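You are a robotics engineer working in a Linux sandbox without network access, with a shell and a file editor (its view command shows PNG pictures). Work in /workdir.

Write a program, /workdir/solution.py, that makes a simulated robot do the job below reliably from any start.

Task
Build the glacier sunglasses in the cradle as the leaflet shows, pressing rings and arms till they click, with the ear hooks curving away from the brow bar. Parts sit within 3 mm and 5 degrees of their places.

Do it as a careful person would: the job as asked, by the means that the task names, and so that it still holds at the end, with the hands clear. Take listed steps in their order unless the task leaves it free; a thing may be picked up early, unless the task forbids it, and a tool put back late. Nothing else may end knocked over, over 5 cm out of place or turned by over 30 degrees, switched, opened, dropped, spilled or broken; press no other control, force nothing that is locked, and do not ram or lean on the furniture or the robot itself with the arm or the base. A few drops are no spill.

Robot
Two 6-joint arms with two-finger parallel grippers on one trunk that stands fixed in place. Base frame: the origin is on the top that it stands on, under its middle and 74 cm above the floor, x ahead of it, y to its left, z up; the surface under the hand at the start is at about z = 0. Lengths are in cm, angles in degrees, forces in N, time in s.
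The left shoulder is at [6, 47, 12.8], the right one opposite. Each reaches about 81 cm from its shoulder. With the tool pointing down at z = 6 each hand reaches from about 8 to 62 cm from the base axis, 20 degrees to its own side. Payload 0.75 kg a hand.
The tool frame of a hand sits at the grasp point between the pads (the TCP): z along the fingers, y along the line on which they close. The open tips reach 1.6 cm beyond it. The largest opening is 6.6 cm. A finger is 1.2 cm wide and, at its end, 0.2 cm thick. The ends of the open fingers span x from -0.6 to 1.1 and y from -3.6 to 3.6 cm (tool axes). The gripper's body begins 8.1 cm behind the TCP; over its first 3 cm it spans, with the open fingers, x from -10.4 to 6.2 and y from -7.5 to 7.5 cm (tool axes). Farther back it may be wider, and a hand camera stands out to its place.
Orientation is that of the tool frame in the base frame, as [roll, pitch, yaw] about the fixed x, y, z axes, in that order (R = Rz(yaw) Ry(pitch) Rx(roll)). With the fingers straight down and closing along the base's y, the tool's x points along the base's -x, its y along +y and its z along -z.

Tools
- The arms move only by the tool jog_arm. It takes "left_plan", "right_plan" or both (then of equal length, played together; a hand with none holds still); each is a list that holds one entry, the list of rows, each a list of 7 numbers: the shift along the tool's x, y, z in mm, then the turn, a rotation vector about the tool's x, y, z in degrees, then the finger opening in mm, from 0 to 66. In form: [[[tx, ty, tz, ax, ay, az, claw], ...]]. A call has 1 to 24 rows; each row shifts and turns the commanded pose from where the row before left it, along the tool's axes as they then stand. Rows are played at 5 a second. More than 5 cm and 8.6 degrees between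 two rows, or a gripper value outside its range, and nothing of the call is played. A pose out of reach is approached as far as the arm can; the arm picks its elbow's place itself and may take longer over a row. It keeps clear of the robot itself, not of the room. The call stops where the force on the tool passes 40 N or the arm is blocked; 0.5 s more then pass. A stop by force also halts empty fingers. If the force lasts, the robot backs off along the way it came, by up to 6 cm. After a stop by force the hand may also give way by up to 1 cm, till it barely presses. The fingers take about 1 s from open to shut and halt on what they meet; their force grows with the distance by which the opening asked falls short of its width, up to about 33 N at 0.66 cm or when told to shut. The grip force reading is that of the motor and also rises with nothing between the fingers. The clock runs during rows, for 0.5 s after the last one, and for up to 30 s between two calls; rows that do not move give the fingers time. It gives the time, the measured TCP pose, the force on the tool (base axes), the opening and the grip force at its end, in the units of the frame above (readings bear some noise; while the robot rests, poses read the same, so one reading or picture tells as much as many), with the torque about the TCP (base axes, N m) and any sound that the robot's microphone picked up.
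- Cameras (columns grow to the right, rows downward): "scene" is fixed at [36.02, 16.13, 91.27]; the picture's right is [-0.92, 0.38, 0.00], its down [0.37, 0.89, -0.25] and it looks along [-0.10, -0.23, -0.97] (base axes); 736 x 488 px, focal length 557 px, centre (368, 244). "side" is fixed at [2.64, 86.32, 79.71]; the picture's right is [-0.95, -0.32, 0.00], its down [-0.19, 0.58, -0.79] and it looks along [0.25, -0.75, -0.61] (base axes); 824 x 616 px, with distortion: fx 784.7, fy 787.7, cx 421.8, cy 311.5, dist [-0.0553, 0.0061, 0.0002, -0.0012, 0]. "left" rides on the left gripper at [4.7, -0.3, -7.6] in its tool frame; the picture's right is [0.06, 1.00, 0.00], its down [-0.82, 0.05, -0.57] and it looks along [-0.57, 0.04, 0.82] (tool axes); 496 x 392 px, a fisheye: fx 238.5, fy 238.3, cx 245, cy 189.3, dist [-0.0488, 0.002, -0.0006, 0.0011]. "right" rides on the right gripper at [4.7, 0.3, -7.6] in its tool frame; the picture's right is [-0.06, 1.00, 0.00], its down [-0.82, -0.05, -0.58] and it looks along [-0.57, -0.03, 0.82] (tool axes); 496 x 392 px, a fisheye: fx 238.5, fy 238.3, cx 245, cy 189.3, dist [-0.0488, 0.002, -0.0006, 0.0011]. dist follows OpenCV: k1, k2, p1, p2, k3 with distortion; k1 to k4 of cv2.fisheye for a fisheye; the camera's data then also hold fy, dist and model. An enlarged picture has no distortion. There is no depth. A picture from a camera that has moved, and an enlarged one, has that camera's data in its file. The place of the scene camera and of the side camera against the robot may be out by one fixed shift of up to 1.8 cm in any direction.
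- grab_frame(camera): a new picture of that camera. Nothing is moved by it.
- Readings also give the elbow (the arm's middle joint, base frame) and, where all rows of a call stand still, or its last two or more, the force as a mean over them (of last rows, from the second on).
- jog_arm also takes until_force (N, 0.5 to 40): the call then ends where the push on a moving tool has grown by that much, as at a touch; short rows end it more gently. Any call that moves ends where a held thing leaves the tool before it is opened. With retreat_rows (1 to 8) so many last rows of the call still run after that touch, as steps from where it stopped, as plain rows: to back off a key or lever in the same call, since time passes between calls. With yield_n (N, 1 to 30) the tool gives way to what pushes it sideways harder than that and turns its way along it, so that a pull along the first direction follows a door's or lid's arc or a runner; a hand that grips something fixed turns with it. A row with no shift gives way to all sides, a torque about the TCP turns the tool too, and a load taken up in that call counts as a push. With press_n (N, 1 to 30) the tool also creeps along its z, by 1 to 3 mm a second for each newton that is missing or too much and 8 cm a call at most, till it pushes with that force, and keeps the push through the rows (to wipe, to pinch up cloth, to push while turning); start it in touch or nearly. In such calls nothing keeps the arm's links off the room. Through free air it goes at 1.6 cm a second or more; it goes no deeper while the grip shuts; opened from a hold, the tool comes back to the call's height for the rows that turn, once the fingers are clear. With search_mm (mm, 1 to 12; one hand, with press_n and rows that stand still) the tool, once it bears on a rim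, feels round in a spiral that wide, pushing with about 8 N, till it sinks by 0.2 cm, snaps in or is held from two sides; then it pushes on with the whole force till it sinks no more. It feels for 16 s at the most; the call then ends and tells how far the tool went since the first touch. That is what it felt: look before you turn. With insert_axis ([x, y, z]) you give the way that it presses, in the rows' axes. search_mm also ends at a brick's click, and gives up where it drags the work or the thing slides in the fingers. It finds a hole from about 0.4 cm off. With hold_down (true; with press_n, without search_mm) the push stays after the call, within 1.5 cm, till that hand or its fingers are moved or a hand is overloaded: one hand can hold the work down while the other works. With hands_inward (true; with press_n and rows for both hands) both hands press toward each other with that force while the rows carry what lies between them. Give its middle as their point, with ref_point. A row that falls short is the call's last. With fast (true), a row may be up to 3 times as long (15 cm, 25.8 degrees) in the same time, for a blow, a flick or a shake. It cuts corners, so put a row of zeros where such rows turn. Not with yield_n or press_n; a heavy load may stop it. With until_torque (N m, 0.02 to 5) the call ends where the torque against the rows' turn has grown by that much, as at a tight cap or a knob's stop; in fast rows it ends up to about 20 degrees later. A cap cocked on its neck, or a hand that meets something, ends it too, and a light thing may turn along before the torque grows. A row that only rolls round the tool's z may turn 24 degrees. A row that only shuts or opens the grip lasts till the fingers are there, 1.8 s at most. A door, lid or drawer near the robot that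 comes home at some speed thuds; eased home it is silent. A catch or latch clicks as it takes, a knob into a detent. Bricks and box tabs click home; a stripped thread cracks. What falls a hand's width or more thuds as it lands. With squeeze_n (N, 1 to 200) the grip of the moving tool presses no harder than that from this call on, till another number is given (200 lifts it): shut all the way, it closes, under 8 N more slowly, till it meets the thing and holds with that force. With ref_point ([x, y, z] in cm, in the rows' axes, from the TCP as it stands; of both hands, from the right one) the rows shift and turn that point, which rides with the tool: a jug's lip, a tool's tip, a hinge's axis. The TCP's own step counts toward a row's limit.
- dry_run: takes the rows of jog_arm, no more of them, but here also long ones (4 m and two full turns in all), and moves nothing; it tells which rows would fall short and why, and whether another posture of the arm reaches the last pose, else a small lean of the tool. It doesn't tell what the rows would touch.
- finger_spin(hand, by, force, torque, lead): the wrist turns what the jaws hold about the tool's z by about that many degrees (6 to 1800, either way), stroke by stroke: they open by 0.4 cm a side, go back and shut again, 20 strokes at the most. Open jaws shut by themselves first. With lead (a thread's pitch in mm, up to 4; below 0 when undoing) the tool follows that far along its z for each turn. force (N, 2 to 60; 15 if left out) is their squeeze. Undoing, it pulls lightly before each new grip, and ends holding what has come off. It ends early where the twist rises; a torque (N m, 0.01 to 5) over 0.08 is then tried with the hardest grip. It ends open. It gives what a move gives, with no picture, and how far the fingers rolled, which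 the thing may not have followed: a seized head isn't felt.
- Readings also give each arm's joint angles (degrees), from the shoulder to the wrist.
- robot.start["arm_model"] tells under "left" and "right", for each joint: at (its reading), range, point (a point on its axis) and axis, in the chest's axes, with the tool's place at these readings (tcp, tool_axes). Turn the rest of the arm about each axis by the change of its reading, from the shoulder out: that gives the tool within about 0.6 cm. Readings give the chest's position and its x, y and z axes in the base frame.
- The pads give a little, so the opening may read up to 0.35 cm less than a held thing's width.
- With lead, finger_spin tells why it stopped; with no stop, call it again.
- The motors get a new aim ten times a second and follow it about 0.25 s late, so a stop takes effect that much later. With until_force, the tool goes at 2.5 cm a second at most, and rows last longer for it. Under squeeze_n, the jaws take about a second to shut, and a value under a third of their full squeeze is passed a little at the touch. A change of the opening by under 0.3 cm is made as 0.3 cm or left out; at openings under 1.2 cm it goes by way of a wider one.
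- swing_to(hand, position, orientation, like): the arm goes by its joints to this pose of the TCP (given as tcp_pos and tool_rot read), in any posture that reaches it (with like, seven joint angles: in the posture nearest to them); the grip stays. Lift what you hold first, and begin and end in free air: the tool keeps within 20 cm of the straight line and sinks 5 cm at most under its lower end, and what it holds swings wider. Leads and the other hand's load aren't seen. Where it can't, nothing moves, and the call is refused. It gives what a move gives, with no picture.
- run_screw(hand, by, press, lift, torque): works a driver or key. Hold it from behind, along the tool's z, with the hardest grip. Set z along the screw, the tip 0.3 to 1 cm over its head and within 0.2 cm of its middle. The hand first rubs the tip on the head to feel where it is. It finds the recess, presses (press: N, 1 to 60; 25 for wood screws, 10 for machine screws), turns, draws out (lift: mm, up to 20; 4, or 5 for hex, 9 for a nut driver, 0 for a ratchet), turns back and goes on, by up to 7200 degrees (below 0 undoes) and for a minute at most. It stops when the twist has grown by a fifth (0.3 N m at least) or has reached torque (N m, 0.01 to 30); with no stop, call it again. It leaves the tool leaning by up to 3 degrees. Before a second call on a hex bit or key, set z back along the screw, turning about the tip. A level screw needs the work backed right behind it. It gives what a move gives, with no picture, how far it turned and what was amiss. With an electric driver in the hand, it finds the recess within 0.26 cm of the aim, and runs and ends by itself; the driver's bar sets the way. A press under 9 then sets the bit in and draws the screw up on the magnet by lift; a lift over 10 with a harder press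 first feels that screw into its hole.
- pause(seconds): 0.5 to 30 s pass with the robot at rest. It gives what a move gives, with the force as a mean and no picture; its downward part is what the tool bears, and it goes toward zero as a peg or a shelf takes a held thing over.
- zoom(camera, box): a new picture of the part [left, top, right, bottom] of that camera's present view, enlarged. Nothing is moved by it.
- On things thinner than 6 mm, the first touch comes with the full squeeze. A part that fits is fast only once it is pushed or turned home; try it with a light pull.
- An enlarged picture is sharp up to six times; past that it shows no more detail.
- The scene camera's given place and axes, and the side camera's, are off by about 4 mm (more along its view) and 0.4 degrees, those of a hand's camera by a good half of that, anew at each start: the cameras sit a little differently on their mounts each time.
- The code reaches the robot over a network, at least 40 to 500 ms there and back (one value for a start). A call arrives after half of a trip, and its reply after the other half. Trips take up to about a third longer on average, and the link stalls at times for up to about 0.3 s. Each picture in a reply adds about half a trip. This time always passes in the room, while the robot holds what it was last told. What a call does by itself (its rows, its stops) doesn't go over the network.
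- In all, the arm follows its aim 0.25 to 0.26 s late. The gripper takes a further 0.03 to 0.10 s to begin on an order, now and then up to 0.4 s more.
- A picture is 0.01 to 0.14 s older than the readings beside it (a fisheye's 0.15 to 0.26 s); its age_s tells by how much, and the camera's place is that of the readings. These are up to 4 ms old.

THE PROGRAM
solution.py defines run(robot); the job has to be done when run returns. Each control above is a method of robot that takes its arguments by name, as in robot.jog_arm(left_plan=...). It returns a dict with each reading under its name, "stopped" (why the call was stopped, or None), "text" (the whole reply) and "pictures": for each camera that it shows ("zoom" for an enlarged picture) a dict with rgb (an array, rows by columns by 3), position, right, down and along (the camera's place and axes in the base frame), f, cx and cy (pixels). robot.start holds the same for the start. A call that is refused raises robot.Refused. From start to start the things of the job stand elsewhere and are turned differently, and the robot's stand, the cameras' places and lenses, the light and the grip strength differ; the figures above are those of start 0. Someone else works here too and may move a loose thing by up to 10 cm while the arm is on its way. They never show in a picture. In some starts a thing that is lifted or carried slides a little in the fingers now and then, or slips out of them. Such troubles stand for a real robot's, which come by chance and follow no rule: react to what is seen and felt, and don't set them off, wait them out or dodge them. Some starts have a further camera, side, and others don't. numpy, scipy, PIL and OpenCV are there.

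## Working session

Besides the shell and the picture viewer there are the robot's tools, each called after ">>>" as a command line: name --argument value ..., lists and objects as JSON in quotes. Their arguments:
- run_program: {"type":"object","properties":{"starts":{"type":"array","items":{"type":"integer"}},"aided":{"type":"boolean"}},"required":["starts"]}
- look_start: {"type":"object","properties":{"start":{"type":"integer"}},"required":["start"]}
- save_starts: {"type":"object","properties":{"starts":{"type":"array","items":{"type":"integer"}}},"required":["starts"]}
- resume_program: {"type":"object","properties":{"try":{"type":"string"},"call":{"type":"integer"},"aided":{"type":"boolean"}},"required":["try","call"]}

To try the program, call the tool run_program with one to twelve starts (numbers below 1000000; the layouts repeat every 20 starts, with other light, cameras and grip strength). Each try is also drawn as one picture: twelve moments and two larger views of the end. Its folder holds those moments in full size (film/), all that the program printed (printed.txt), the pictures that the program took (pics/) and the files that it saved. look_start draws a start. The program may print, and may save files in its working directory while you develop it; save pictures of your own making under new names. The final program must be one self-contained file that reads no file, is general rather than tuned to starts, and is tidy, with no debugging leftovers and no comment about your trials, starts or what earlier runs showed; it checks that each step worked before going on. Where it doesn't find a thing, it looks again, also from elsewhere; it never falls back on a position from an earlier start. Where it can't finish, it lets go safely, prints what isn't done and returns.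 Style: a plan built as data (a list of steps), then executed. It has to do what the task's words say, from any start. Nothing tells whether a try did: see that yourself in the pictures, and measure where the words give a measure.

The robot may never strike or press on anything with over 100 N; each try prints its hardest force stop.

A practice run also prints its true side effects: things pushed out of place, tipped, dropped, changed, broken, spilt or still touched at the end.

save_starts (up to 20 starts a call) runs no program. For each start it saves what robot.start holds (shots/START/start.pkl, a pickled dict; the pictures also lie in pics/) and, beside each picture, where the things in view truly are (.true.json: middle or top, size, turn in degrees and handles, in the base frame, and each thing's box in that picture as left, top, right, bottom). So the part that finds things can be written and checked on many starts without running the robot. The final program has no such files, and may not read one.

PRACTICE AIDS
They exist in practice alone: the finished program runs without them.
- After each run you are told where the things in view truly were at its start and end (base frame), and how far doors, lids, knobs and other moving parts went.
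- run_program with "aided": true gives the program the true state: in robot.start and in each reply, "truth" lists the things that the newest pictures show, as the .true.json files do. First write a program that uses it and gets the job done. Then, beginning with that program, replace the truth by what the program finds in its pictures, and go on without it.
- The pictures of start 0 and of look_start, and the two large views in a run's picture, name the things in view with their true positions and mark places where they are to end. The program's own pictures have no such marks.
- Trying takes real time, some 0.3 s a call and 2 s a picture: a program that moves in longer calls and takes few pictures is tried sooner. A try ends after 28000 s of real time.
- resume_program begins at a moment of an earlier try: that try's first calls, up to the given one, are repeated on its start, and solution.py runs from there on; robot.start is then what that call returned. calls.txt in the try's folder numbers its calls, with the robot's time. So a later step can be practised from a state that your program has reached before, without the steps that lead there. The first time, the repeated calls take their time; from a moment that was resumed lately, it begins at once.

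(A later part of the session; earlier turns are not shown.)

```bash
cd /workdir && cat src/e_hand.py src/f_scene.py
```

```text
# ---------------------------------------------------------------------------
# One hand: its commands, its readings, its camera and where it truly is
# ---------------------------------------------------------------------------

WIDEST = 6.6

# Spreads of what parts a hand from its readings: the base's pose in the world, an offset
# in each joint, and a rest in the tool's frame that fades as the posture changes.
MOUNT_SPREAD = np.r_[1.5, 1.5, 0.15, np.radians([0.2, 0.2, 1.5])]
OFFSET_SPREAD = np.radians([1.0, 1.0, 1.0, 2.5, 2.5, 2.5])
REST_SPREAD = np.r_[np.full(3, 0.12), np.radians(np.full(3, 0.5))]
REST_FADES = np.radians(60)


class Trouble(Exception):
    """Something did not go as it should; the step may be tried again."""


def read_pose(reply, side):
    angles = reply[side + '_tool_rot']
    return pose(reply[side + '_tcp_pos'], Rotation.from_euler('xyz', angles, degrees=True).as_matrix())


def camera_pose(picture):
    axes = np.column_stack([picture['right'], picture['down'], picture['along']])
    return pose(picture['position'], nearest_rotation(axes))


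class Hand:
    def __init__(self, robot, side):
        self.robot, self.side = robot, side
        self.chain = Chain(robot.start, side)
        self.aim = read_pose(robot.start, side)
        self.q = np.radians(robot.start[side + '_joint angles'])[JOINTS]
        self.opening = self.width = WIDEST
        self.clicks = 0
        self.poised = False
        self.held, self.held_width = None, 0.0
        self.anchor(pose())
        self.tool, self.stand = Body('tool'), Body('stand')
        self.camera = Body('camera', None, inv(self.aim) @ camera_pose(robot.start['pictures'][side]), self.tool)
        self.first_shot = Shot(robot.start['pictures'][side], self.camera)
        self.partner = None
        self.fingers = [Body(name, SHAPES[name], parent=self.tool, matched=False) for name in ('finger+', 'finger-')]
        self.palm = Body('palm', SHAPES['palm'], parent=self.tool, matched=False)
        self.forearm = Body('forearm', SHAPES['forearm'], matched=False)
        self.bodies = self.fingers + [self.palm, self.forearm]
        self.absorb(robot.start)

    @property
    def base(self):
        return self.mount @ twist(self.errors[:6])

    @property
    def bereft(self):
        """Whether the fingers have closed past the width of what they should hold."""
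        return self.held is not None and self.width < max(self.held_width - 0.25, 0.12)

    def true_pose(self, q, errors=None):
        e = self.errors if errors is None else errors
        return self.mount @ twist(e[:6]) @ self.chain.forward(q + e[6:12]) @ twist(e[12:])

    def joints(self, T, near=None):
        """The joint readings at which the tool truly has the pose T; None if it is out of reach."""
        q = self.chain.inverse(inv(self.base) @ T @ inv(twist(self.errors[12:])), near)
        return None if q is None else q - self.errors[6:12]

    def outline_at(self, q, width):
        """The shapes of the hand and its forearm, and their poses, in a posture."""
        T = self.true_pose(q)
        poses = [T @ pose((0, s * width / 2, 0)) for s in BOTH] + [T, self.base @ self.chain.forearm(q)]
        return list(zip([body.shape for body in self.bodies], poses))

    def absorb(self, reply):
        """Take in new readings. The joint angles are coarse, and are refined by the tool's pose."""
        self.width, self.force = reply[self.side + '_grip_width'], np.array(reply[self.side + '_ft_force'])
        self.push = self.force[2]
        coarse = np.radians(reply[self.side + '_joint angles'])[JOINTS]
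        q = self.chain.inverse(read_pose(reply, self.side), coarse)
        q = coarse if q is None else q
        keep = np.r_[np.ones(12), np.full(6, np.exp(-np.linalg.norm(q - self.q) / REST_FADES))]
        self.errors = self.errors * keep
        self.doubt = self.doubt * np.outer(keep, keep)
        self.doubt[12:, 12:] += np.diag(REST_SPREAD ** 2 * (1.005 - keep[12:] ** 2))
        self.q = q
        self.tool.local, self.stand.local = self.true_pose(q), self.base
        self.forearm.local = self.base @ self.chain.forearm(q)
        for finger, s in zip(self.fingers, BOTH):
            finger.local = pose((0, s * self.width / 2, 0))

    def take_in(self, reply):
        for hand in (self, self.partner):
            hand.absorb(reply)
            hand.clicks += len(re.findall(r'heard: .*(?:snap|click)', reply['text']))

    def anchor(self, board):
        """Start afresh from a rough pose of the board in the base frame."""
        self.mount = inv(board)
        self.errors = np.zeros(18)
        self.doubt = np.diag(np.r_[MOUNT_SPREAD, OFFSET_SPREAD, 2 * REST_SPREAD] ** 2)

    def sensitivity(self):
        back = inv(self.true_pose(self.q))
        return np.column_stack([untwist(back @ self.true_pose(self.q, self.errors + 1e-4 * e)) * 1e4
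                                for e in np.eye(18)])

    def expect(self):
        """Set the tool's pose and doubt to what the readings tell."""
        H = self.sensitivity()
        self.tool.local, self.tool.doubt = self.true_pose(self.q), H @ self.doubt @ H.T

    def learn(self):
        """Correct the errors by the pose and doubt that the pictures gave the tool."""
        H = self.sensitivity()
        before = H @ self.doubt @ H.T
        gain = self.doubt @ H.T @ np.linalg.inv(before)
        for _ in range(4):
            self.errors = self.errors + gain @ untwist(inv(self.true_pose(self.q)) @ self.tool.T)
        self.doubt = self.doubt - gain @ (before - self.tool.doubt) @ gain.T

    def shot(self, focus=None, radius=None):
        """A whole picture, or an enlarged one of what lies within radius of the point focus."""
        if focus is None:
            picture = self.robot.grab_frame(camera=self.side)['pictures'][self.side]
        else:
            whole = self.first_shot
            half = whole.f[0] * np.arctan2(radius, np.linalg.norm(focus - self.camera.T[:3, 3]))
            half = np.clip(half, 42, 150)
            u, v = np.clip(whole.pixels(np.asarray(focus)), half, whole.size - half)
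            box_ = [int(u - half), int(v - half), int(u + half), int(v + half)]
            picture = self.robot.zoom(camera=self.side, box=box_)['pictures']['zoom']
        return Shot(picture, self.camera)

    def play(self, aims, opening=None, **options):
        """Send the aims (base frame) as rows. Gives the reason for a stop, or None."""
        self.poised = False
        if opening is not None:
            self.opening = float(np.clip(opening, 0, WIDEST))
        aims = [T for A, B in zip([self.aim] + aims, aims) for T in line(A, B, 3.3)]
        for first in range(0, len(aims), 24):
            rows, aim = [], self.aim
            for T in aims[first:first + 24]:
                d = untwist(inv(aim) @ T)
                shift, angles = (10 * d[:3]).round(1), np.degrees(d[3:]).round(2)
                rows.append([*shift.tolist(), *angles.tolist(), 10 * self.opening])
                aim = aim @ twist(np.r_[shift / 10, np.radians(angles)])
            reply = self.robot.jog_arm(**{self.side + '_plan': [rows]}, **options)
            self.aim = aim
            self.take_in(reply)
            if reply['stopped']:
                self.aim = read_pose(reply, self.side)
                return reply['stopped']
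        return None

    def correction(self, T, point=(0, 0, 0), share=1.0):
        """The aim, changed by what the tool lacks to have the pose T; point is given in its frame."""
        q = self.joints(T, self.q)
        if q is None:
            raise Trouble('a pose is out of reach')
        now, goal = self.chain.forward(self.q), self.chain.forward(q)
        R = rot(share * rotvec(goal[:3, :3] @ now[:3, :3].T)) @ self.aim[:3, :3]
        at = apply(self.aim, point) + share * (apply(goal, point) - apply(now, point))
        return pose(at - R @ np.asarray(point, float), R)
# ---------------------------------------------------------------------------
# The scene: what stands where, kept up to date by looking
# ---------------------------------------------------------------------------

# Room (cm) that each piece of a hand keeps from things, beyond what a move asks for.
SLACK = {SHAPES['palm']: 0.6, SHAPES['forearm']: 1.5}
HANDS_APART = 2.0


def separation(a, A, b, B, within):
    """Distance between the shapes a and b at the poses A and B, at most within."""
    V = inv(B) @ A
    if (np.abs(apply(V, a.middle) - b.middle) > b.half + np.abs(V[:3, :3]) @ a.half + within).any():
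        return within
    return min(b.distance(apply(V, a.points), within).min(), a.distance(apply(inv(V), b.points), within).min())


class Scene:
    def __init__(self, robot, kinds):
        self.robot = robot
        self.hands = [Hand(robot, side) for side in ('left', 'right')]
        for hand, partner in zip(self.hands, self.hands[::-1]):
            hand.partner = partner
        self.board, self.table = Body('board', SHAPES['board']), Body('table', SHAPES['table'], matched=False)
        self.fixtures = [self.board, self.table, Body('leaflet', SHAPES['leaflet'], matched=False),
                         Body('mast', SHAPES['mast'], parent=self.hands[0].stand, matched=False)]
        self.cradle = Body('cradle', SHAPES['cradle'], freedom=LEVEL)
        self.stock = [Body(kind, SHAPES[kind]) for kind in kinds]
        self.parts = []     # the cradle, and those of the stock whose places are known
        self.ghosts = {}    # where the others were last believed to be, to keep clear of

    def bodies(self):
        return self.fixtures + self.parts + [body for hand in self.hands for body in hand.bodies]

    def holder(self, part):
        return next((hand for hand in self.hands if part.parent is hand.tool), None)

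    def riders(self, part):
        """A part and all that sits on it."""
        return [other for other in self.stock if part in other.lineage()]

    def forget(self, part):
        for other in self.riders(part):
            if other in self.parts:
                self.parts.remove(other)
                self.ghosts[other] = Body(other.name, other.shape, other.T)

    def rest(self):
        self.hands[0].take_in(self.robot.pause(seconds=0.5))

    def look(self, hands, focus=None, radius=None):
        """Take a whole picture with each hand, and an enlarged one of the focus, and fit to them all."""
        self.rest()
        shots = [(hand, hand.shot()) for hand in hands]
        return self.study(shots + [(hand, hand.shot(focus, radius)) for hand in hands if focus is not None])

    def freeze(self, shot):
        """Keep a picture for later use, with its camera and the hands as they stand now."""
        shot.camera = Body('camera', None, shot.camera.T)
        shot.screens = [Body(body.name, body.shape, body.T) for hand in self.hands for body in hand.bodies]
        return shot

    def study(self, shots):
        """Fit to (hand, shot) pairs; what fits badly is given more play and fitted again."""
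        hands = [hand for hand in self.hands if any(hand is h for h, _ in shots)]
        free = [hand.tool for hand in hands] + self.parts
        for part in set(self.parts) - {self.cradle}:
            part.loosen(0.01, 0.15)
        kept = [(part.local, part.doubt) for part in self.parts]
        best, poor = None, []
        for widen in (0, 1, 3):
            for part, (local, doubt) in zip(self.parts, kept):
                part.local, part.doubt = local, doubt
                if part in poor:
                    part.loosen(0.12 * widen, 2.5 * widen)
            for hand in hands:
                if self.board in poor:
                    hand.doubt[12:, 12:] += np.diag(2 * widen * REST_SPREAD) ** 2
                hand.expect()
            result = fit([shot for _, shot in shots], self.bodies(), free)
            if best is None or result.hits > 1.04 * best[0].hits:
                best = result, [(body.local, body.doubt) for body in free], [hand.doubt.copy() for hand in hands]
            poor = [body for body, n in best[0].sought.items()
                    if n >= 25 and best[0].share(body) < 0.55 and body is not self.cradle]
            if not poor:
                break
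        result, poses, doubts = best
        trusted = result.hits >= 30 and result.overall >= 0.4
        for body, (local, doubt) in zip(free, poses) if trusted else zip(self.parts, kept):
            body.local, body.doubt = local, doubt
        for hand, doubt in zip(hands, doubts):
            hand.doubt = doubt
            hand.learn() if trusted else hand.expect()
        for part in self.parts:
            if trusted and result.sought[part] >= 15:
                part.missed = part.missed + 1 if result.share(part) < 0.3 else 0
        return result if trusted else Fit(result.shots)

    def jolt(self, size=1):
        """Allow for the board and the cradle having slid under a touch."""
        self.cradle.loosen(0.04 * size, 0.2 * size)
        for hand in self.hands:
            A = adjoint(inv(hand.base)) * np.r_[0.08, 0.08, 0, 0, 0, np.radians(0.2)] * size
            hand.doubt[:6, :6] += A @ A.T

    def in_sight(self, eye, focus, size, bodies):
        """Whether nothing hides what lies within size of the focus."""
        targets = focus + 0.6 * size * np.vstack([np.zeros(3), np.eye(3), -np.eye(3)[:2]])
        distance = np.linalg.norm(focus - eye)
        for body in bodies:
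            V = inv(body.T)
            if body.shape.cast(apply(V, eye), unit(targets - eye) @ V[:3, :3].T)[0].min() < distance - 3 * size:
                return False
        return True

    def clearance(self, outline, ignore=(), within=1.5, others=()):
        """Least room between the (shape, pose) pairs of an outline and the things of the scene."""
        least = within
        ghosts = [ghost for part, ghost in self.ghosts.items() if part not in self.parts]
        for body in [*self.fixtures, *self.parts, *ghosts, *others]:
            if body not in ignore and all(other.name != 'tool' for other in body.lineage()):
                B = body.T
                for shape, T in outline:
                    slack = SLACK.get(shape, 0)
                    least = min(least, separation(shape, T, body.shape, B, within + slack) - slack)
        return least

    def vacant(self, part, T):
        """Whether a part that is put on the table at the pose T keeps away from everything else."""
        return self.clearance([(part.shape, T)], [part, self.table]) > 0.8

    def room(self, hand, q, width=None, within=1.5):
        """Least room around a hand and what it holds, in a posture."""
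        outline = hand.outline_at(q, hand.width if width is None else width)
        moved = hand.true_pose(q) @ inv(hand.tool.T)
        outline += [(part.shape, moved @ part.T) for part in self.parts if hand.tool in part.lineage()]
        least = self.clearance(outline, (), within)
        for body in hand.partner.bodies + [part for part in self.parts if hand.partner.tool in part.lineage()]:
            for shape, T in outline:
                least = min(least, separation(shape, T, body.shape, body.T, within + HANDS_APART) - HANDS_APART)
        return least
```

```bash
cd /workdir && cat src/g_motion.py; cat src/h_grasps.py
```

```text
# ---------------------------------------------------------------------------
# Moving: long ways through free air, and short ones with care
# ---------------------------------------------------------------------------

# How far (degrees) each joint's aim can lie below and above its reading in free air.
FREE_LAG = np.radians([[-0.4, -1.9, -1.0, -0.7, -1.0, -0.7], [0.4, 0.9, 1.0, 0.7, 1.0, 0.7]])
SAG = 0.5        # cm by which the aim is kept above a way, as the arm hangs below it
BERTH = 1.3      # cm of room kept on long ways
RUN_UP = 1.8     # cm of slow way in which the joints take up their play
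TOUCH = 7.5      # N of upward force that the reading passes only when the tool has met something
STIFFNESS = 13   # N by which it grows for each cm that the aim then gains on the tool
MOST_LEAD = 4.0  # cm by which the aim may ever gain on the tool


def check(hand, stopped):
    """Raise the trouble that a move's stop or the fingers' width tells of."""
    for each in (hand, hand.partner):
        if each.bereft:
            raise Trouble(f'the {each.held.name} slipped out of the {each.side} hand')
    if stopped:
        raise Trouble(f'the {hand.side} hand was stopped: {stopped}')


def sweep(hand, a, b):
    """Postures from a to b, evenly in the joints and close enough together for rows."""
    coarse = [hand.true_pose(q) for q in np.linspace(a, b, 7)]
    distance, angle = np.max([gap(A, B) for A, B in zip(coarse, coarse[1:])], axis=0) * 6
    return list(np.linspace(a, b, 1 + max(1, int(np.ceil(max(distance / 2.2, angle / 7)))))[1:])


def straight(hand, a, b):
    """Postures from a to b that keep the tool on a straight line."""
    postures = [hand.joints(T, a) for T in line(hand.true_pose(a), hand.true_pose(b), 1.5)]
    return sweep(hand, a, b) if any(q is None for q in postures) else postures


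def raised(hand, q, height, backward):
    """A posture with the tool at least at that height: straight up or back along the fingers, as it can be reached."""
    T = hand.true_pose(q)
    rise, up = height - T[2, 3], T[:3, 2] / min(T[2, 2], -0.5) if backward else Z
    inward = unit((apply(hand.base, hand.chain.points[1]) - T[:3, 3]) * (1, 1, 0))
    for pull in (0, 0.2, 0.4, 0.8, 1.4) if rise > 0.5 else ():
        above = hand.joints(shifted(T, rise * (up + pull * inward)), q)
        if np.isfinite(hand.chain.strain(above)):
            return above
    return q


def roundabout(hand, goal, free):
    """Legs found by growing a tree of random steps from each end till the two can be joined."""
    random, trees = np.random.default_rng(0), ([[hand.q]], [[goal]])
    for k in range(600):
        tree, other = trees[k % 2], trees[1 - k % 2]
        way = tree[random.integers(len(tree))]
        T, size = hand.true_pose(way[-1]), random.uniform(0.3, 1)
        T = shifted(T, size * random.normal((0, 0, 4), 5)) @ pose(R=rot(size * random.normal(0, 0.25, 3)))
        q = hand.joints(T, way[-1])
        if np.isfinite(hand.chain.strain(q)) and free(sweep(hand, way[-1], q)):
            tree.append(way + [q])
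            rest = min(other, key=lambda w: np.abs(w[-1] - q)[:3].sum() + 0.1 * random.random())
            if free(sweep(hand, q, rest[-1])):
                stops = (tree[-1] + rest[::-1])[::1 - 2 * (k % 2)]
                return [sweep(hand, a, b) for a, b in zip(stops, stops[1:])]
    return None


def find_way(scene, hand, goal):
    """Legs (lists of postures) that lead low to the goal without touching anything; None if none do."""
    ends = [(hand.true_pose(q)[:3, 3], scene.room(hand, q) - 0.1) for q in (hand.q, goal)]

    def free(postures, berth=BERTH):
        for q in postures:
            at = hand.true_pose(q)[:3, 3]
            if scene.room(hand, q) < min(berth, *[room + 0.15 * np.linalg.norm(at - end) for end, room in ends]):
                return False
        return True

    low = min(end[2] for end, _ in ends)
    for rise, backward in itertools.product((0, 2, 4, 7, 10, 14, 18, 23, 29), (False, True)):
        stops = [hand.q, *[raised(hand, q, low + rise, backward) for q in (hand.q, goal)], goal]
        legs = [way(hand, a, b) for way, a, b in zip((straight, sweep, straight), stops, stops[1:]) if a is not b]
        if all(map(free, legs)):
            return legs
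    return roundabout(hand, goal, lambda postures: free(postures, 0.7 * BERTH))


def travel(scene, hand, T):
    goal = hand.joints(T)
    legs = None if goal is None else find_way(scene, hand, goal)
    if legs is None:
        raise Trouble(f'there is no free way for the {hand.side} hand')
    for leg in legs:
        aims = [shifted(hand.chain.forward(q), SAG * Z) for q in leg]
        check(hand, hand.play(aims + aims[-1:]))
        aimed = hand.chain.inverse(hand.aim, hand.q)
        if aimed is not None:
            hand.aim = hand.chain.forward(hand.q + np.clip(aimed - hand.q, *FREE_LAG))


def nudge(hand, T, stride):
    """Move the aim by what the tool lacks to have the pose T."""
    check(hand, hand.play(line(hand.aim, hand.correction(T), stride)))


def lack(hand, T, point=(0, 0, 0), back=Z):
    """What a point of the tool lacks to be where it is at the pose T: sideways, backward, and the angle."""
    miss = apply(T, point) - apply(hand.tool.T, point)
    return np.linalg.norm(np.cross(miss, back)), miss @ back, gap(hand.tool.T, T)[1]


def settle(hand, T, within=0.1, height=0.15, point=(0, 0, 0), back=Z, tries=7):
    """Come in on the pose T by the same slow way, each time aiming off by what was missed.

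    Friction then holds every joint back alike, so a move that goes on from here keeps its line.
    """
    for attempt in range(tries):
        aside, ahead, angle = lack(hand, T, point, back)
        if hand.poised and aside < within and abs(ahead) < height and angle < 1.0:
            return True
        share = 1.0 if attempt < 2 else max(0.45, 1.5 / attempt) if aside < 0.15 else 0.9
        aim = hand.correction(T, point, share)
        top = shifted(aim, RUN_UP * hand.base[:3, :3].T @ back)
        way_out, way_in = line(hand.aim, top, 0.45), line(top, aim, 0.13)
        for aims in [way_out + way_in] if len(way_out + way_in) <= 24 else [way_out, way_in]:
            check(hand, hand.play(aims))
        if hand.push > TOUCH + 3:
            raise Trouble(f'something holds the {hand.side} hand up')
        hand.poised = True
    aside, ahead, _ = lack(hand, T, point, back)
    return aside < within and abs(ahead) < height


def advance(hand, way, distance, step=0.25, firm=TOUCH, track=None):
    """Go so far along a way, by the readings, steering toward the line through the pose track if one is given.

    Tells whether the tool got there, and did not halt under the force firm.
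    """
    start, aimed, gone = hand.tool.T[:3, 3], 0.0, 0.0
    while gone < distance - 0.04:
        T, more = hand.tool.T, np.clip(distance - gone, 0.4 * step, step)
        if track is not None:
            T = blend(T, shifted(track, (T - track)[:3, 3] @ way * way), 0.6)
        nudge(hand, shifted(T, more * way), 0.08 if way[2] < 0 else 0.25)
        aimed, before, gone = aimed + more, gone, (hand.tool.T[:3, 3] - start) @ way
        if aimed - gone > MOST_LEAD or hand.push > firm and gone - before < 0.6 * more:
            return False
    return True


def ease(hand):
    """Take back the force with which the tool presses down."""
    if hand.push > 5:
        nudge(hand, shifted(hand.tool.T, (hand.push - 4) / STIFFNESS * Z), 0.15)


def draw(hand, distance, way=Z, step=0.7):
    """Draw the tool out along a straight line."""
    if not advance(hand, way, distance, step, np.inf, hand.tool.T):
        hand.play([shifted(hand.chain.forward(hand.q), SAG * Z)])
        raise Trouble(f'something holds the {hand.side} hand down')


def extricate(scene, hand):
    """Draw the hand on till it and what it holds are clear of everything."""
    for _ in range(8):
        if scene.room(hand, hand.q) > 0.25:
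            return
        draw(hand, 1.5, Z if hand.held else -hand.tool.T[:3, 2])


def set_opening(hand, opening, **options):
    poised = hand.poised
    hand.play([hand.aim] * 2, opening, **options)
    hand.poised = poised


def spread(scene, hand):
    """Open the empty fingers as far as gives them the most room."""
    best = scene.room(hand, hand.q), hand.opening
    for opening in np.arange(WIDEST, hand.opening, -0.4)[::-1]:
        room = scene.room(hand, hand.q, opening)
        if room < best[0] - 0.1:
            break
        best = max(best[0], room), opening
    if best[1] > hand.opening:
        set_opening(hand, best[1])


def vantage(scene, hand, focus, across=None, size=1.0, unlike=()):
    """A free pose with a clear view of the focus, if need be across another line of sight."""
    offers = []
    for yaw, lean, distance in itertools.product(range(0, 360, 20), (0, 20, 35, 50), (7, 10, 14, 19)):
        T = pose(focus, tool_axes(yaw, lean)) @ pose((0, 0, -distance - size))
        sight = unit(focus - apply(T, hand.camera.local[:3, 3]))
        slant = 0 if across is None else 4 * (sight @ across) ** 2
        offers.append((distance / 10 + slant + sum(3 * max(0, sight @ u) ** 8 for u in unlike), T))
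    best, others = (np.inf, None), [body for body in scene.bodies() if body not in hand.bodies]
    for cost, T in sorted(offers, key=lambda offer: offer[0]):
        if cost > best[0]:
            break
        q = hand.joints(T)
        cost += hand.chain.strain(q)
        if cost < best[0] and scene.room(hand, q, WIDEST, within=2.5) > 2.0:
            eye = apply(T, hand.camera.local[:3, 3])
            if scene.in_sight(eye, focus, min(size, 1.5), others):
                best = cost, T
    return best[1]
# ---------------------------------------------------------------------------
# Grasps, and routes by which a part gets to its place
# ---------------------------------------------------------------------------

BACK_OFF = 3.5    # cm from which a grasp is approached, and to which the hand withdraws
DETOUR = 4.0      # cost of setting a part down on its way, or of passing it to the other hand
LAY_DOWN = [(-12, 6), (-12, -6), (-14, 16), (-14, -16)]    # bare table in front of the board
MEET = np.array([-13.0, 0.0, 15.0])    # where the hands meet; higher up if they face each other


@dataclass(eq=False)
class Grasp:
    """The tool's pose in a part's frame, the part's width between the pads, and their squeeze (N)."""
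    pose: np.ndarray
    width: float
    cost: float = 0.0
    squeeze: float = 15.0
    spare: float = 1.2    # cm by which the fingers open wider than the part
    feel: bool = False    # the fingertips go down till they touch
    flat: bool = False    # the pads lie on flat faces, and so set the part square to them
    short: float = 0.0    # cm above a seat at which the part may be let go if the fingers get no farther
    leeway: float = 0.6   # cm by which the hand may sink in closing

    @property
    def freedom(self):
        return np.array([1, 0.1, 1, 0.08, 1, 0.08] if self.flat else [1, 0.5, 1, 1, 1, 1])

    @property
    def opening(self):
        return min(WIDEST, self.width + self.spare)

    @property
    def wide(self):
        return min(WIDEST, self.width + 2.4 * BERTH)


def pinches(at, width, bite, yaws, leans, cost=0.0, **how):
    """Grasps whose pads meet the point at, bite (cm) from their ends, closing across each yaw."""
    return [Grasp(pose(at, tool_axes(yaw, lean)) @ pose((-0.07, 0, bite - FINGERTIP)), width,
                  cost + (lean / 45) ** 2 + (lean < 0), **how) for yaw in yaws for lean in leans]


def nips(at, width, rest, yaws, leans=(0, 12, 24, 36, -12, -24), spare=1.2):
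    """Grasps of a lying part by the very ends of the fingers, which reach down to the point at."""
    return [Grasp(pose(R=rest.T) @ pose(rest @ at + 0.53 * abs(np.sin(np.radians(lean))) * Z, tool_axes(yaw, lean))
                  @ pose((-0.07, 0, -FINGERTIP)), width, 2.0 + (lean / 25) ** 2, 8.0, spare, True, leeway=1.0)
            for yaw in yaws for lean in leans]


def from_below(grasps):
    """The same grasps for a part that lies overturned; their points are given as it then lies."""
    return [replace(grasp, pose=pose(R=OVERTURNED) @ grasp.pose) for grasp in grasps]


def rim_pinches(z):
    """Grasps across either rim of the frame, at the height z."""
    return [grasp for s in BOTH for skew in (0, 15, -15, 35, 50)
            for grasp in pinches((0, s * RIM_Y, z), 5.5, 0.33, (s * skew + 90, s * skew - 90), (0, 12, 24, -12),
                                 abs(skew) / 15, squeeze=25.0)]


ACROSS_X, ACROSS_Y, ALL_ROUND = (90, -90), (0, 180), range(0, 360, 20)
LEANS = (0, 15, 28, 40, 52, -20, -40)
SIDES = {1: FLAT, -1: FLAT.T}
ARM_NIPS = [(0.4, 0.6), *[(z, 0.89) for z in (1.8, 3.2, 4.6, 6.0, 7.2, 8.2)], (10.4, 0.4)]
HOOK_NIPS = [(-1.1, 3.88, 0.53, 30), (-1.63, 4.1, 0.49, 15), (-0.29, 3.08, 0.59, 60), (0, 0.7, 0.86, 90)]
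GRASPS = {
    'frame': rim_pinches(0.35) + from_below(rim_pinches(-0.2)),
    'lens': (pinches((0, 0, 0.1), 4.5, 0.25, ALL_ROUND, (0, 12, 24), leeway=0.33)
             + nips((0, 0, 0), 4.5, UPRIGHT, ALL_ROUND, (0,))),
    'ring': (pinches((0, 0, 0.42), 5.28, 0.27, ALL_ROUND, (0, 12, 24), leeway=0.33)
             + nips((0, 0, 0.33), 4.56, OVERTURNED, ALL_ROUND, (0,))),
    'arm': (pinches((0, 0, 4.2), 0.39, 0.8, ACROSS_Y, LEANS, squeeze=33.0, spare=1.4, flat=True)
            + pinches((0, 0, 4.2), 0.89, 0.8, ACROSS_X, LEANS, 1.5, squeeze=33.0, flat=True)
            + [g for z in (1.8, 6.6) for g in pinches((0, 0, z), 0.39, 0.5, ACROSS_Y, (75, 95, 115), flat=True)]
            + [g for s in BOTH for z, width in ARM_NIPS
               for g in nips((0, -0.19 * s, z), width, SIDES[s], ACROSS_X, spare=0.7)]),
    'shield': (pinches((0, 0, 2.3), 0.9, 0.6, ACROSS_Y, LEANS, flat=True)
               + pinches((0, 0, 2.55), 0.9, 0.35, ACROSS_Y, (*LEANS, 8, -8), 1.2, spare=0.55, flat=True)
               + pinches((0, 0, 2.8), 0.9, 0.2, ACROSS_Y, (*LEANS, 8, -8), 3.5, spare=0.55, flat=True)
               + [g for s in BOTH for g in nips((0, 0.11 * s, 0.7), 1.39, SIDES[s], ACROSS_X)]),
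    'hook': (pinches((0, 0, 1.4), 0.65, 0.6, ACROSS_Y, LEANS, flat=True)
             + pinches((0, 0, 1.3), 0.86, 0.5, ACROSS_X, (40, 52, -40), 0.8)
             + [g for s in BOTH for x, z, width, yaw in HOOK_NIPS
                for g in nips((x, -0.3 * s, z), width, SIDES[s], (yaw * s, 180 + yaw * s), spare=0.7)]),
}
# Hard grips for pulling apart the frame and a lens that is wedged in it.
LENS_TUGS = pinches((0, 0, 0.1), 4.5, 0.6, range(0, 360, 10), (0, 12, 24, 36), squeeze=33.0)
SOCKET_HOLDS = {s: pinches((SOCKET_X, s * SOCKET_Y, 1), 1.0, 0.3, ACROSS_Y, (0, 10, -10), squeeze=33.0) for s in BOTH}
# For each part: the turns about its upright axis that leave it as it was, how much an error
# in that turn weighs against a tilt, and how far (cm) it is lifted straight up when taken.
SAME = {'frame': (0,), 'lens': ALL_ROUND, 'ring': ALL_ROUND, 'arm': (0, 180), 'shield': (0, 180), 'hook': (0,)}
YAW_WEIGHT = {'frame': 1, 'lens': 0, 'ring': 0, 'arm': 1, 'shield': 1, 'hook': 2}
LIFT = {'frame': 1.5, 'lens': 1.0, 'ring': 1.0, 'arm': 3.3, 'shield': 2.0, 'hook': 1.8}


@dataclass(eq=False)
class Seat:
    """A place for a part in a host's frame, which it enters from mouth (cm) above."""
    host: Body
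    local: np.ndarray
    mouth: float = 0.0
    drop: float = 0.0     # cm above it at which the part is let go

    def at(self, height=0.0):
        return self.host.T @ shifted(self.local, height * Z)

    @property
    def up(self):
        return self.host.T[:3, 2]


@dataclass(eq=False)
class Meeting:
    """A pose in the air at which the other hand takes a part over, and its grasp."""
    pose: np.ndarray
    grasp: Grasp


@dataclass
class Leg:
    """One carry: the hand takes the part with the grasp and brings it to a Seat or a Meeting."""
    cost: float = np.inf
    hand: Hand = None
    grasp: Grasp = None
    end: object = None


def backed(T, distance=BACK_OFF):
    return T @ pose((0, 0, -distance))


def jaws(T, width):
    pieces = {'finger+': width / 2, 'finger-': -width / 2, 'palm': 0}
    return [(SHAPES[name], T @ pose((0, y, 0))) for name, y in pieces.items()]


def apart(one, other):
    """Least room between two hands, each given by its jaws."""
    return min(separation(a, A, b, B, 2.0) - SLACK.get(a, 0) - SLACK.get(b, 0) for a, A in one for b, B in other)


class Planner:
    """Finds the hands, grasps and halts by which one part can be taken to a seat."""

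    def __init__(self, scene, part, failed=(), foreseen=()):
        self.scene, self.part, self.known = scene, part, {}
        self.holds = [(hand, grasp) for hand in scene.hands for grasp in GRASPS[part.name]]
        self.failed = failed        # grasps that have not worked
        self.foreseen = foreseen    # where the parts of some kind will stand, in place of where they stand now
        self.ignored = [part] + [other for other in scene.parts if any(other.name == body.name for body in foreseen)]

    def cost(self, hand, grasp, P, rise):
        """Cost of the grasp with the part at P, where it has to move up or down by rise (cm)."""
        T = P @ grasp.pose
        key = hand.side, rise, grasp.width, (T.round(2) + 0.0).tobytes()
            self.known[key] = self.judge(hand, grasp, T, rise) if T[2, 2] < -0.45 else np.inf

    def judge(self, hand, grasp, T, rise):
        postures = [hand.joints(shifted(T, 0.25 * grasp.feel * Z))]
        for other in (backed(T), shifted(T, rise * Z)):
            if np.isinf(hand.chain.strain(postures[-1])):
                return np.inf
            postures.append(hand.joints(other, postures[0]))
        cost = max(map(hand.chain.strain, postures))
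        closest = 0.08 if grasp.feel else -0.03
        for q, least, width in zip(postures, (closest, 0.3, 0.0), (grasp.opening, grasp.wide, grasp.opening)):
            if np.isinf(cost):
                break
            room = self.scene.clearance(hand.outline_at(q, width), self.ignored, 0.8, self.foreseen)
            cost += np.inf if room < least else 0.8 - room
        return cost

    def takes(self, P, holds=None):
        """What it costs to take the part from P, for each of the holds that can."""
        lift = LIFT[self.part.name]
        costs = {(hand, grasp): grasp.cost + 1.5 * self.failed.count(grasp) + self.cost(hand, grasp, P, lift)
                 for hand, grasp in (self.holds if holds is None else holds)}
        return {hold: cost for hold, cost in costs.items() if np.isfinite(cost)}

    def best(self, P, takes, ahead):
        """The cheapest leg from P to one of the seats in ahead, which tells what each costs from there on."""
        best = Leg()
        for (hand, grasp), first in sorted(takes.items(), key=lambda take: take[1]):
            for seat, rest in ahead.items():
                cost = first + rest + gap(P, seat.at())[1] / 180
                if cost < best.cost:
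                    cost += self.cost(hand, grasp, seat.at(seat.drop + grasp.short), seat.mouth + 3.3)
                    best = Leg(cost, hand, grasp, seat) if cost < best.cost else best
        return best

    def halts(self):
        """Free seats at which the part can be left for a while."""
        part, board = self.part, self.scene.board
        others = [other.T[:3, 3] for other in self.scene.parts if other is not part]
        seats = [Seat(board, pose(at, turn(Z, yaw)), mouth)
                 for (at, mouth), yaw in itertools.product(STANDS.get(part.name, ()), SAME[part.name])
                 if part.name != 'ring' and all(np.linalg.norm(other - at) > 3 for other in others)]
        rests = {'arm': [*SIDES.values()], 'hook': [*SIDES.values()], 'shield': [UPRIGHT, *SIDES.values()]}
        for rest, yaw, spot in itertools.product(rests.get(part.name, [UPRIGHT]), range(0, 360, 30), LAY_DOWN[:2]):
            R = turn(Z, yaw) @ rest
            T = pose(np.r_[spot - (R @ part.shape.middle)[:2], -(part.shape.corners @ R[2]).min()], R)
            if self.scene.vacant(part, T):
                seats.append(Seat(board, T))
        return seats

    def meeting(self, hand, giving, taking):
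        """Cost and pose of passing the part on from the hand's grasp to its partner's."""
        A, B = giving.pose, taking.pose
        angle = angle_between(A[:3, 2], B[:3, 2])
        if angle < 70:
            return np.inf, None
        room = min(apart(jaws(A, giving.opening), jaws(B, taking.opening)),
                   apart(jaws(A, giving.width), jaws(backed(B), taking.wide)))
        if room < 0.2 or apart(jaws(A, giving.width), jaws(B, taking.width)) < 0.1:
            return np.inf, None
        across = unit(B[:3, 2] - A[:3, 2]) * (1 if hand.side == 'left' else -1)
        down = unit(A[:3, 2] + B[:3, 2] + 1e-3 * A[:3, 0])
        best, at = (np.inf, None), MEET + np.interp(angle, (140, 160), (0, 12)) * Z
        for lean in (0, 20, 40, 60):
            P = pose(at, turn(Y, -lean) @ nearest_rotation(np.array([np.cross(down, across), across, -down])))
            cost = 1.5 * max(0.0, 0.7 - room)
            for each, T in ((hand, P @ A), (hand.partner, P @ B), (hand.partner, P @ backed(B))):
                q = each.joints(T)
                cost += each.chain.strain(q)
                if cost < best[0] and self.scene.clearance(each.outline_at(q, WIDEST), [self.part]) < BERTH:
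                    cost = np.inf
            best = (cost, P) if cost < best[0] else best
        return best

    def pass_on(self, takes, ahead, limit):
        """The cheapest leg that ends with the part in the other hand, if it costs less than limit."""
        best = Leg(limit)
        for partner, taking in self.holds:
            rest = self.best(self.part.T, {(partner, taking): taking.cost + DETOUR}, ahead).cost
            for (hand, giving), first in sorted(takes.items(), key=lambda take: take[1]):
                if hand is not partner and first + rest < best.cost:
                    cost, P = self.meeting(hand, giving, taking)
                    if first + rest + cost < best.cost:
                        best = Leg(first + rest + cost, hand, giving, Meeting(P, taking))
        return best

    def first_leg(self, goals, holder=None):
        """The first leg of the cheapest route to one of the goals (seats, each with a cost)."""
        if holder is None:
            takes = self.takes(self.part.T)
        else:
            takes = {(holder, Grasp(inv(self.part.local), holder.held_width, short=0.35)): 0.0}
        best = self.best(self.part.T, takes, goals)
        if best.cost > DETOUR + 1.5 + min(takes.values(), default=np.inf):
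            ahead = dict(goals)
            useful = [hold for hold in self.holds if self.best(self.part.T, {hold: 0.0}, goals).hand]
            for seat in self.halts():
                ahead[seat] = DETOUR + self.best(seat.at(), self.takes(seat.at(), useful), goals).cost
            best = self.best(self.part.T, takes, ahead)
            passing = self.pass_on(takes, ahead, best.cost)
            best = passing if passing.hand else best
            if best.hand is None and holder is None:
                best = self.best(self.part.T, takes, dict.fromkeys(ahead, 0.0))
        return best
```

```bash
cd /workdir && cat src/j_skills.py
```

```text
# ---------------------------------------------------------------------------
# Handling a part: taking it, bringing it over a seat, and the ways of making it fast
# ---------------------------------------------------------------------------

HARDEST = 34                # N with which a part is pressed at the most
STRONGEST_PULL = 26         # N with which two parts are pulled apart at the most
ALOFT = 3.0                 # cm by which they are lifted, and drawn away from the stands, for that
PADS = pose((0, 0, 1.2))    # where the pads bear, in the tool's frame


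def behold(scene, hands, part, focus=None, radius=None):
    """Look at a part, which may have shifted a little; it has to be there."""
    part.loosen(0.05, 1)
    seen = scene.look(hands, part.middle if focus is None else focus, radius or span(part))
    slid = [inv(part.parent.T) @ shifted(part.T, -d * Z) for d in (1, 2, 3, 4)] if scene.holder(part) else ()
    if not seen.sees(part) and not (seen.hits and refit(seen.shots, scene.bodies(), part, (), slid).sees(part)):
        part.missed = 2
        raise Trouble(f'the {part.name} is not where it was')
    return seen


def gauge(scene, hands, part):
    """Look at a part that has been let go with an open mind, and finely where its turn matters."""
    shots = behold(scene, hands, part).shots
    refit(shots, scene.bodies(), part)
    if YAW_WEIGHT[part.name]:
        part.loosen(0.05, 4, afresh=True)
        fit(shots, scene.bodies(), [part], spacing=4)


def disturb(scene, part):
    """Allow for a touch having moved a part, what it rests on, and the board."""
    part.loosen(0.1, 2, afresh=True)
    for host in part.lineage()[1:]:
        if host in scene.stock:
            host.loosen(0.05, 0.5)
    scene.jolt()


def come_round(scene, hand, part, grasp, seat=None):
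    """Bring the open fingers round a part as it lies, or round where it would be in a seat."""
    def target(distance):
        return backed((part.T if seat is None else seat.at()) @ grasp.pose, distance)

    set_opening(hand, grasp.wide)
    travel(scene, hand, target(BACK_OFF))
    behold(scene, [hand], part)
    back = -target(0)[:3, 2]
    if lack(hand, target(BACK_OFF), back=back)[0] > grasp.spare / 4:
        settle(hand, target(BACK_OFF - 1), grasp.spare / 5, 1.0, back=back)
    set_opening(hand, grasp.opening)
    settle(hand, target(1.5), 0.15, 0.4, back=back)
    behold(scene, [hand], part)
    settle(hand, shifted(target(0), 0.25 * Z), 0.07, 0.15, back=back)
    if lack(hand, shifted(target(0), 0.25 * Z), back=back)[0] > 0.2:
        raise Trouble(f'the fingers do not come round the {part.name}')
    advance(hand, -Z, hand.tool.T[2, 3] - target(0)[2, 3] + (0.4 if grasp.feel else -0.1))
    ease(hand)


def grip(scene, hand, part, grasp):
    come_round(scene, hand, part, grasp)
    set_opening(hand, 0, squeeze_n=grasp.squeeze)
    scene.rest()
    deeper = (inv(part.T @ grasp.pose) @ hand.tool.T)[2, 3]
    if not -0.25 < hand.width - grasp.width < 0.2 or deeper > grasp.leeway:
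        set_opening(hand, grasp.opening)
        raise Trouble(f'the fingers did not close on the {part.name} as they should')
    pads, pivot = hand.tool.T @ PADS, grasp.pose @ PADS
    askew = untwist(inv(pads) @ part.T @ pivot) * grasp.freedom
    part.put(pads @ twist(askew) @ inv(pivot), hand.tool, pivot, grasp.freedom)
    part.loosen(0.1, 2.5, afresh=True)
    hand.held, hand.held_width = part, hand.width
    for other in scene.parts:
        if wedged(other, part) and not scene.holder(other):
            other.put(other.T, part)
    scene.jolt()


def withdraw(scene, hand, part):
    """Open the fingers that are on a part, and draw them away."""
    set_opening(hand, hand.width + (0.5 if hand.width > 3 else 1.4))
    disturb(scene, part)
    draw(hand, 1, -hand.tool.T[:3, 2])
    spread(scene, hand)
    draw(hand, BACK_OFF - 2, -hand.tool.T[:3, 2], 1.0)


def let_go(scene, hand):
    part, hand.held = hand.held, None
    withdraw(scene, hand, part)


def pass_on(scene, hand, meeting):
    part = hand.held
    travel(scene, hand, meeting.pose @ inv(part.local))
    behold(scene, [hand], part)
    grip(scene, hand.partner, part, meeting.grasp)
    let_go(scene, hand)
    behold(scene, [hand.partner], part)


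def set_aside(scene, hand):
    """Put what the hand holds on a free spot of the bare table, however it is held."""
    part = hand.held
    post(scene, hand.partner)
    draw(hand, 5 if part.missed else 0)
    for spot, yaw in itertools.product(LAY_DOWN, (0, 30, -30, 60, -60, 90, -90)):
        T = pose((*spot, 0), turn(Z, yaw) @ hand.tool.T[:3, :3])
        T = shifted(T, -apply(T @ part.local, part.shape.corners)[:, 2].min() * Z)
        above = shifted(T, (8 if part.missed else 3) * Z)
        q = hand.joints(above)
        if np.isfinite(hand.chain.strain(q)) and scene.vacant(part, T @ part.local) and find_way(scene, hand, q):
            travel(scene, hand, above)
            break
    advance(hand, -Z, hand.tool.T[2, 3], 0.6)
    ease(hand)
    part.put(part.T)
    let_go(scene, hand)


def watchers(scene, hand, focus):
    """The hand and, if it can get a view of the focus from another side, its partner."""
    T = vantage(scene, hand.partner, focus, unit(focus - hand.camera.T[:3, 3]))
    if T is None or find_way(scene, hand.partner, hand.partner.joints(T)) is None:
        return [hand]
    travel(scene, hand.partner, T)
    set_opening(hand.partner, WIDEST)
    return scene.hands


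def misplacement(part, seat):
    """How far a part's foot is beside a seat's axis and above the seat, and the angle by which it is off."""
    d = part.T[:3, 3] - seat.at()[:3, 3]
    angles = np.degrees(untwist(inv(seat.at()) @ part.T)[3:]) * (1, 1, YAW_WEIGHT[part.name])
    return np.linalg.norm(np.cross(d, seat.up)), d @ seat.up, np.linalg.norm(angles)


def line_up(scene, hand, seat):
    """Bring the held part just over the mouth of a seat. Gives the hands that watch it."""
    part = hand.held

    def hover(height, within, level):
        settle(hand, seat.at(seat.mouth + height) @ inv(part.local), within, level, part.local[:3, 3], seat.up)
        return behold(scene, hands, part, seat.at(seat.mouth + height / 2)[:3, 3], min(span(part), 3) + height)

    travel(scene, hand, seat.at(seat.mouth + 2.5) @ inv(part.local))
    behold(scene, [hand], part)
    hands = watchers(scene, hand, seat.at(seat.mouth + 0.3)[:3, 3]) if seat.mouth else [hand]
    shots = hover(1.5, 0.2, 0.4).shots
    refit(shots, scene.bodies(), part, [PADS @ inv(part.pivot)])
    if seat.host is scene.cradle:
        refit(shots, scene.bodies(), scene.cradle, [pose()])
    for allowed in (0.05, 0.05, 0.06, 0.07, 0.08) if seat.mouth else (0.5, 0.5, 1.0):
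        seen = hover(0.35, 0.8 * allowed, 0.15)
        if seat.host is not scene.board and not seen.sees(seat.host, 0.4, 10):
            raise Trouble(f'the {seat.host.name} is not where it was')
        aside, _, angle = misplacement(part, seat)
        if aside < allowed and angle < 0.5 + 15 * allowed:
            return hands
    raise Trouble(f'the {part.name} does not come into line')


def press(hand, way, clicks):
    """Press harder and harder till there have been more clicks, or the force is spent. Tells whether there have."""
    start = hand.tool.T[:3, 3]
    for _ in range(20):
        if hand.clicks > clicks or hand.push > HARDEST or (hand.tool.T[:3, 3] - start) @ way > 1.2:
            break
        nudge(hand, shifted(hand.tool.T, 0.25 * way), 0.08)
    ease(hand)
    return hand.clicks > clicks


def lay(scene, hand, seat):
    """Set the held part down in a seat, or let it fall the last bit where the fingers can't follow."""
    part, clicks = hand.held, hand.clicks
    advance(hand, -seat.up, misplacement(part, seat)[1] - seat.drop)
    ease(hand)
    aside, above, _ = misplacement(part, seat)
    if above > max(seat.drop + 0.5, seat.mouth - 0.6) or seat.drop > seat.mouth and aside > 0.1:
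        raise Trouble(f'the {part.name} does not go straight down')
    part.put(seat.at() @ twist(untwist(inv(seat.at()) @ part.T) * (0.5, 0.5, 0, 0, 0, 1)), seat.host)
    part.fast = hand.clicks > clicks
    let_go(scene, hand)


def plug(scene, hand, seat):
    """Press the held part into its socket till it clicks."""
    part, clicks = hand.held, hand.clicks
    advance(hand, -seat.up, misplacement(part, seat)[1] + 0.4)
    if misplacement(part, seat)[1] > seat.mouth - 0.2 or not press(hand, -seat.up, clicks):
        raise Trouble(f'the {part.name} did not click')
    part.put(seat.at(), seat.host, pose(), (0.3, 0.3, 0.3, 0.2, 0.2, 0.05))
    part.fast = True
    let_go(scene, hand)


def slide(scene, hand, seat):
    """Thread the held part on and lead it all the way down."""
    part, moving = hand.held, True
    post(scene, hand.partner)
    while moving and misplacement(part, seat)[1] > 1.0:
        above = misplacement(part, seat)[1]
        track = seat.at() @ inv(part.local) if above < seat.mouth - 1 else None
        moving = advance(hand, -seat.up, min(2.0, above - 0.8), 0.6, TOUCH + 1, track)
        behold(scene, [hand], part)
    lay(scene, hand, seat)


def tamp(scene, part):
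    """Press a ring that lies in its rim with two fingertips, till it clicks."""
    def tips(yaw, lean):
        return part.T @ pose((0, 0, 0.5), tool_axes(yaw, lean)) @ pose((-0.07, 0, -FINGERTIP))

    def awkwardness(hand, yaw, lean):
        q = hand.joints(backed(tips(yaw, lean), 1.5))
        if np.isinf(hand.chain.strain(q)) or scene.clearance(hand.outline_at(q, 4.5)) < 0.4:
            return np.inf
        distance, angle = gap(hand.tool.T, tips(yaw, lean))
        return hand.chain.strain(q) + lean / 5 + distance / 20 + angle / 100

    hand, *how = min(itertools.product(scene.hands, ALL_ROUND, (0, 10)), key=lambda way: awkwardness(*way))
    if gap(hand.tool.T, tips(*how))[0] > 6:
        post(scene, hand.partner)
    set_opening(hand, 4.5)
    travel(scene, hand, backed(tips(*how), 2.5))
    settle(hand, backed(tips(*how), 1.5), 0.2, 0.4)
    behold(scene, [hand], part)
    clicks = hand.clicks
    settle(hand, shifted(tips(*how), 0.3 * Z), 0.07, 0.2)
    part.fast = press(hand, -Z, clicks)
    disturb(scene, part)
    draw(hand, 2, Z, 1.0)
    behold(scene, [hand], part)
    if not part.fast:
        raise Trouble(f'the {part.name} did not click')


def strokes(aside):
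    """Grasps of which one fingertip comes down on a lens where, lying aside of its seat, it overhangs the rim."""
    heading = np.degrees(np.arctan2(aside[1], aside[0]))
    return [grasp for skew in (0, 15, -15, 30, -30)
            for grasp in pinches(aside + turn(Z, heading + skew) @ (-1, 0, RIM_TOP + 0.1), 5.9, 0.0,
                                 np.add(ACROSS_X, heading + skew), (0,), abs(skew) / 10, spare=0.1, feel=True)]


def true_up(scene, part, seat):
    """Right a part that sits awry in its seat: draw a lens in with a fingertip, close the fingers round another."""
    aside = (inv(seat.at()) @ part.T)[:3, 3] * (1, 1, 0)
    grasps = strokes(aside) if part.name == 'lens' else GRASPS[part.name]
    takes = Planner(scene, part).takes(seat.at(), itertools.product(scene.hands, grasps))
    if not takes:
        raise Trouble(f'no hand gets at the {part.name}')
    hand, grasp = min(takes, key=takes.get)
    post(scene, hand.partner)
    come_round(scene, hand, part, grasp, seat)
    set_opening(hand, hand.opening - 2 * np.linalg.norm(aside) - 0.5 if part.name == 'lens' else 0, squeeze_n=10.0)
    part.put(seat.at(), seat.host)
    withdraw(scene, hand, part)
    gauge(scene, watchers(scene, hand, part.middle), part)


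def wedged(part, other, within=0.05):
    """Whether a part is a lens whose edge is caught in a socket of the other, the frame."""
    return ((part.name, other.name) == ('lens', 'frame') and abs(apply(inv(other.T), part.middle)[1]) > RIM_Y + 2
            and separation(part.shape, part.T, other.shape, other.T, 1.0) < within)


def pull_out(scene, lens, frame):
    """Lift the frame by its far socket with one hand, and pull a wedged lens free with the other."""
    def suit(tug, hold):
        A, B = lens.T @ tug.pose, jaws(frame.T @ hold.pose, hold.width)
        return (abs(A[:3, 1] @ frame.T[:3, 1]) < 0.3 and apart(jaws(A, tug.opening), [(frame.shape, frame.T)]) > 0.3
                and min(apart(jaws(A, tug.opening), B), apart(jaws(backed(A), tug.wide), B)) > 0.7)

    caught = inv(frame.T) @ lens.T
    side = np.sign(caught[1, 3])
    tugs = Planner(scene, lens).takes(shifted(lens.T, ALOFT * (Z - X)), itertools.product(scene.hands, LENS_TUGS))
    holds = Planner(scene, frame).takes(frame.T, itertools.product(scene.hands, SOCKET_HOLDS[-side]))
    pairs = sorted(itertools.product(tugs, holds), key=lambda pair: tugs[pair[0]] + holds[pair[1]])
    for (hand, tug), (helper, hold) in pairs:
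        if hand is not helper and suit(tug, hold):
            break
    else:
        raise Trouble('the hands can not take the wedged lens and the frame together')
    post(scene, hand)
    grip(scene, helper, frame, hold)
    draw(helper, ALOFT)
    draw(helper, ALOFT, -X)
    behold(scene, [helper], frame)
    grip(scene, hand, lens, tug)
    track, stand, away = hand.tool.T, helper.tool.T, side * frame.T[:3, 1]
    try:
        for _ in range(30):
            if -hand.force @ away < STRONGEST_PULL:
                advance(hand, away, 0.2, 0.2, np.inf, track)
                nudge(helper, stand, 0.1)
            behold(scene, scene.hands, frame)
            if not wedged(lens, frame, 0.4):
                return
        raise Trouble('the lens does not come out of the socket')
    except Trouble:
        lens.put(frame.T @ caught, frame)
        let_go(scene, hand)
        raise
```

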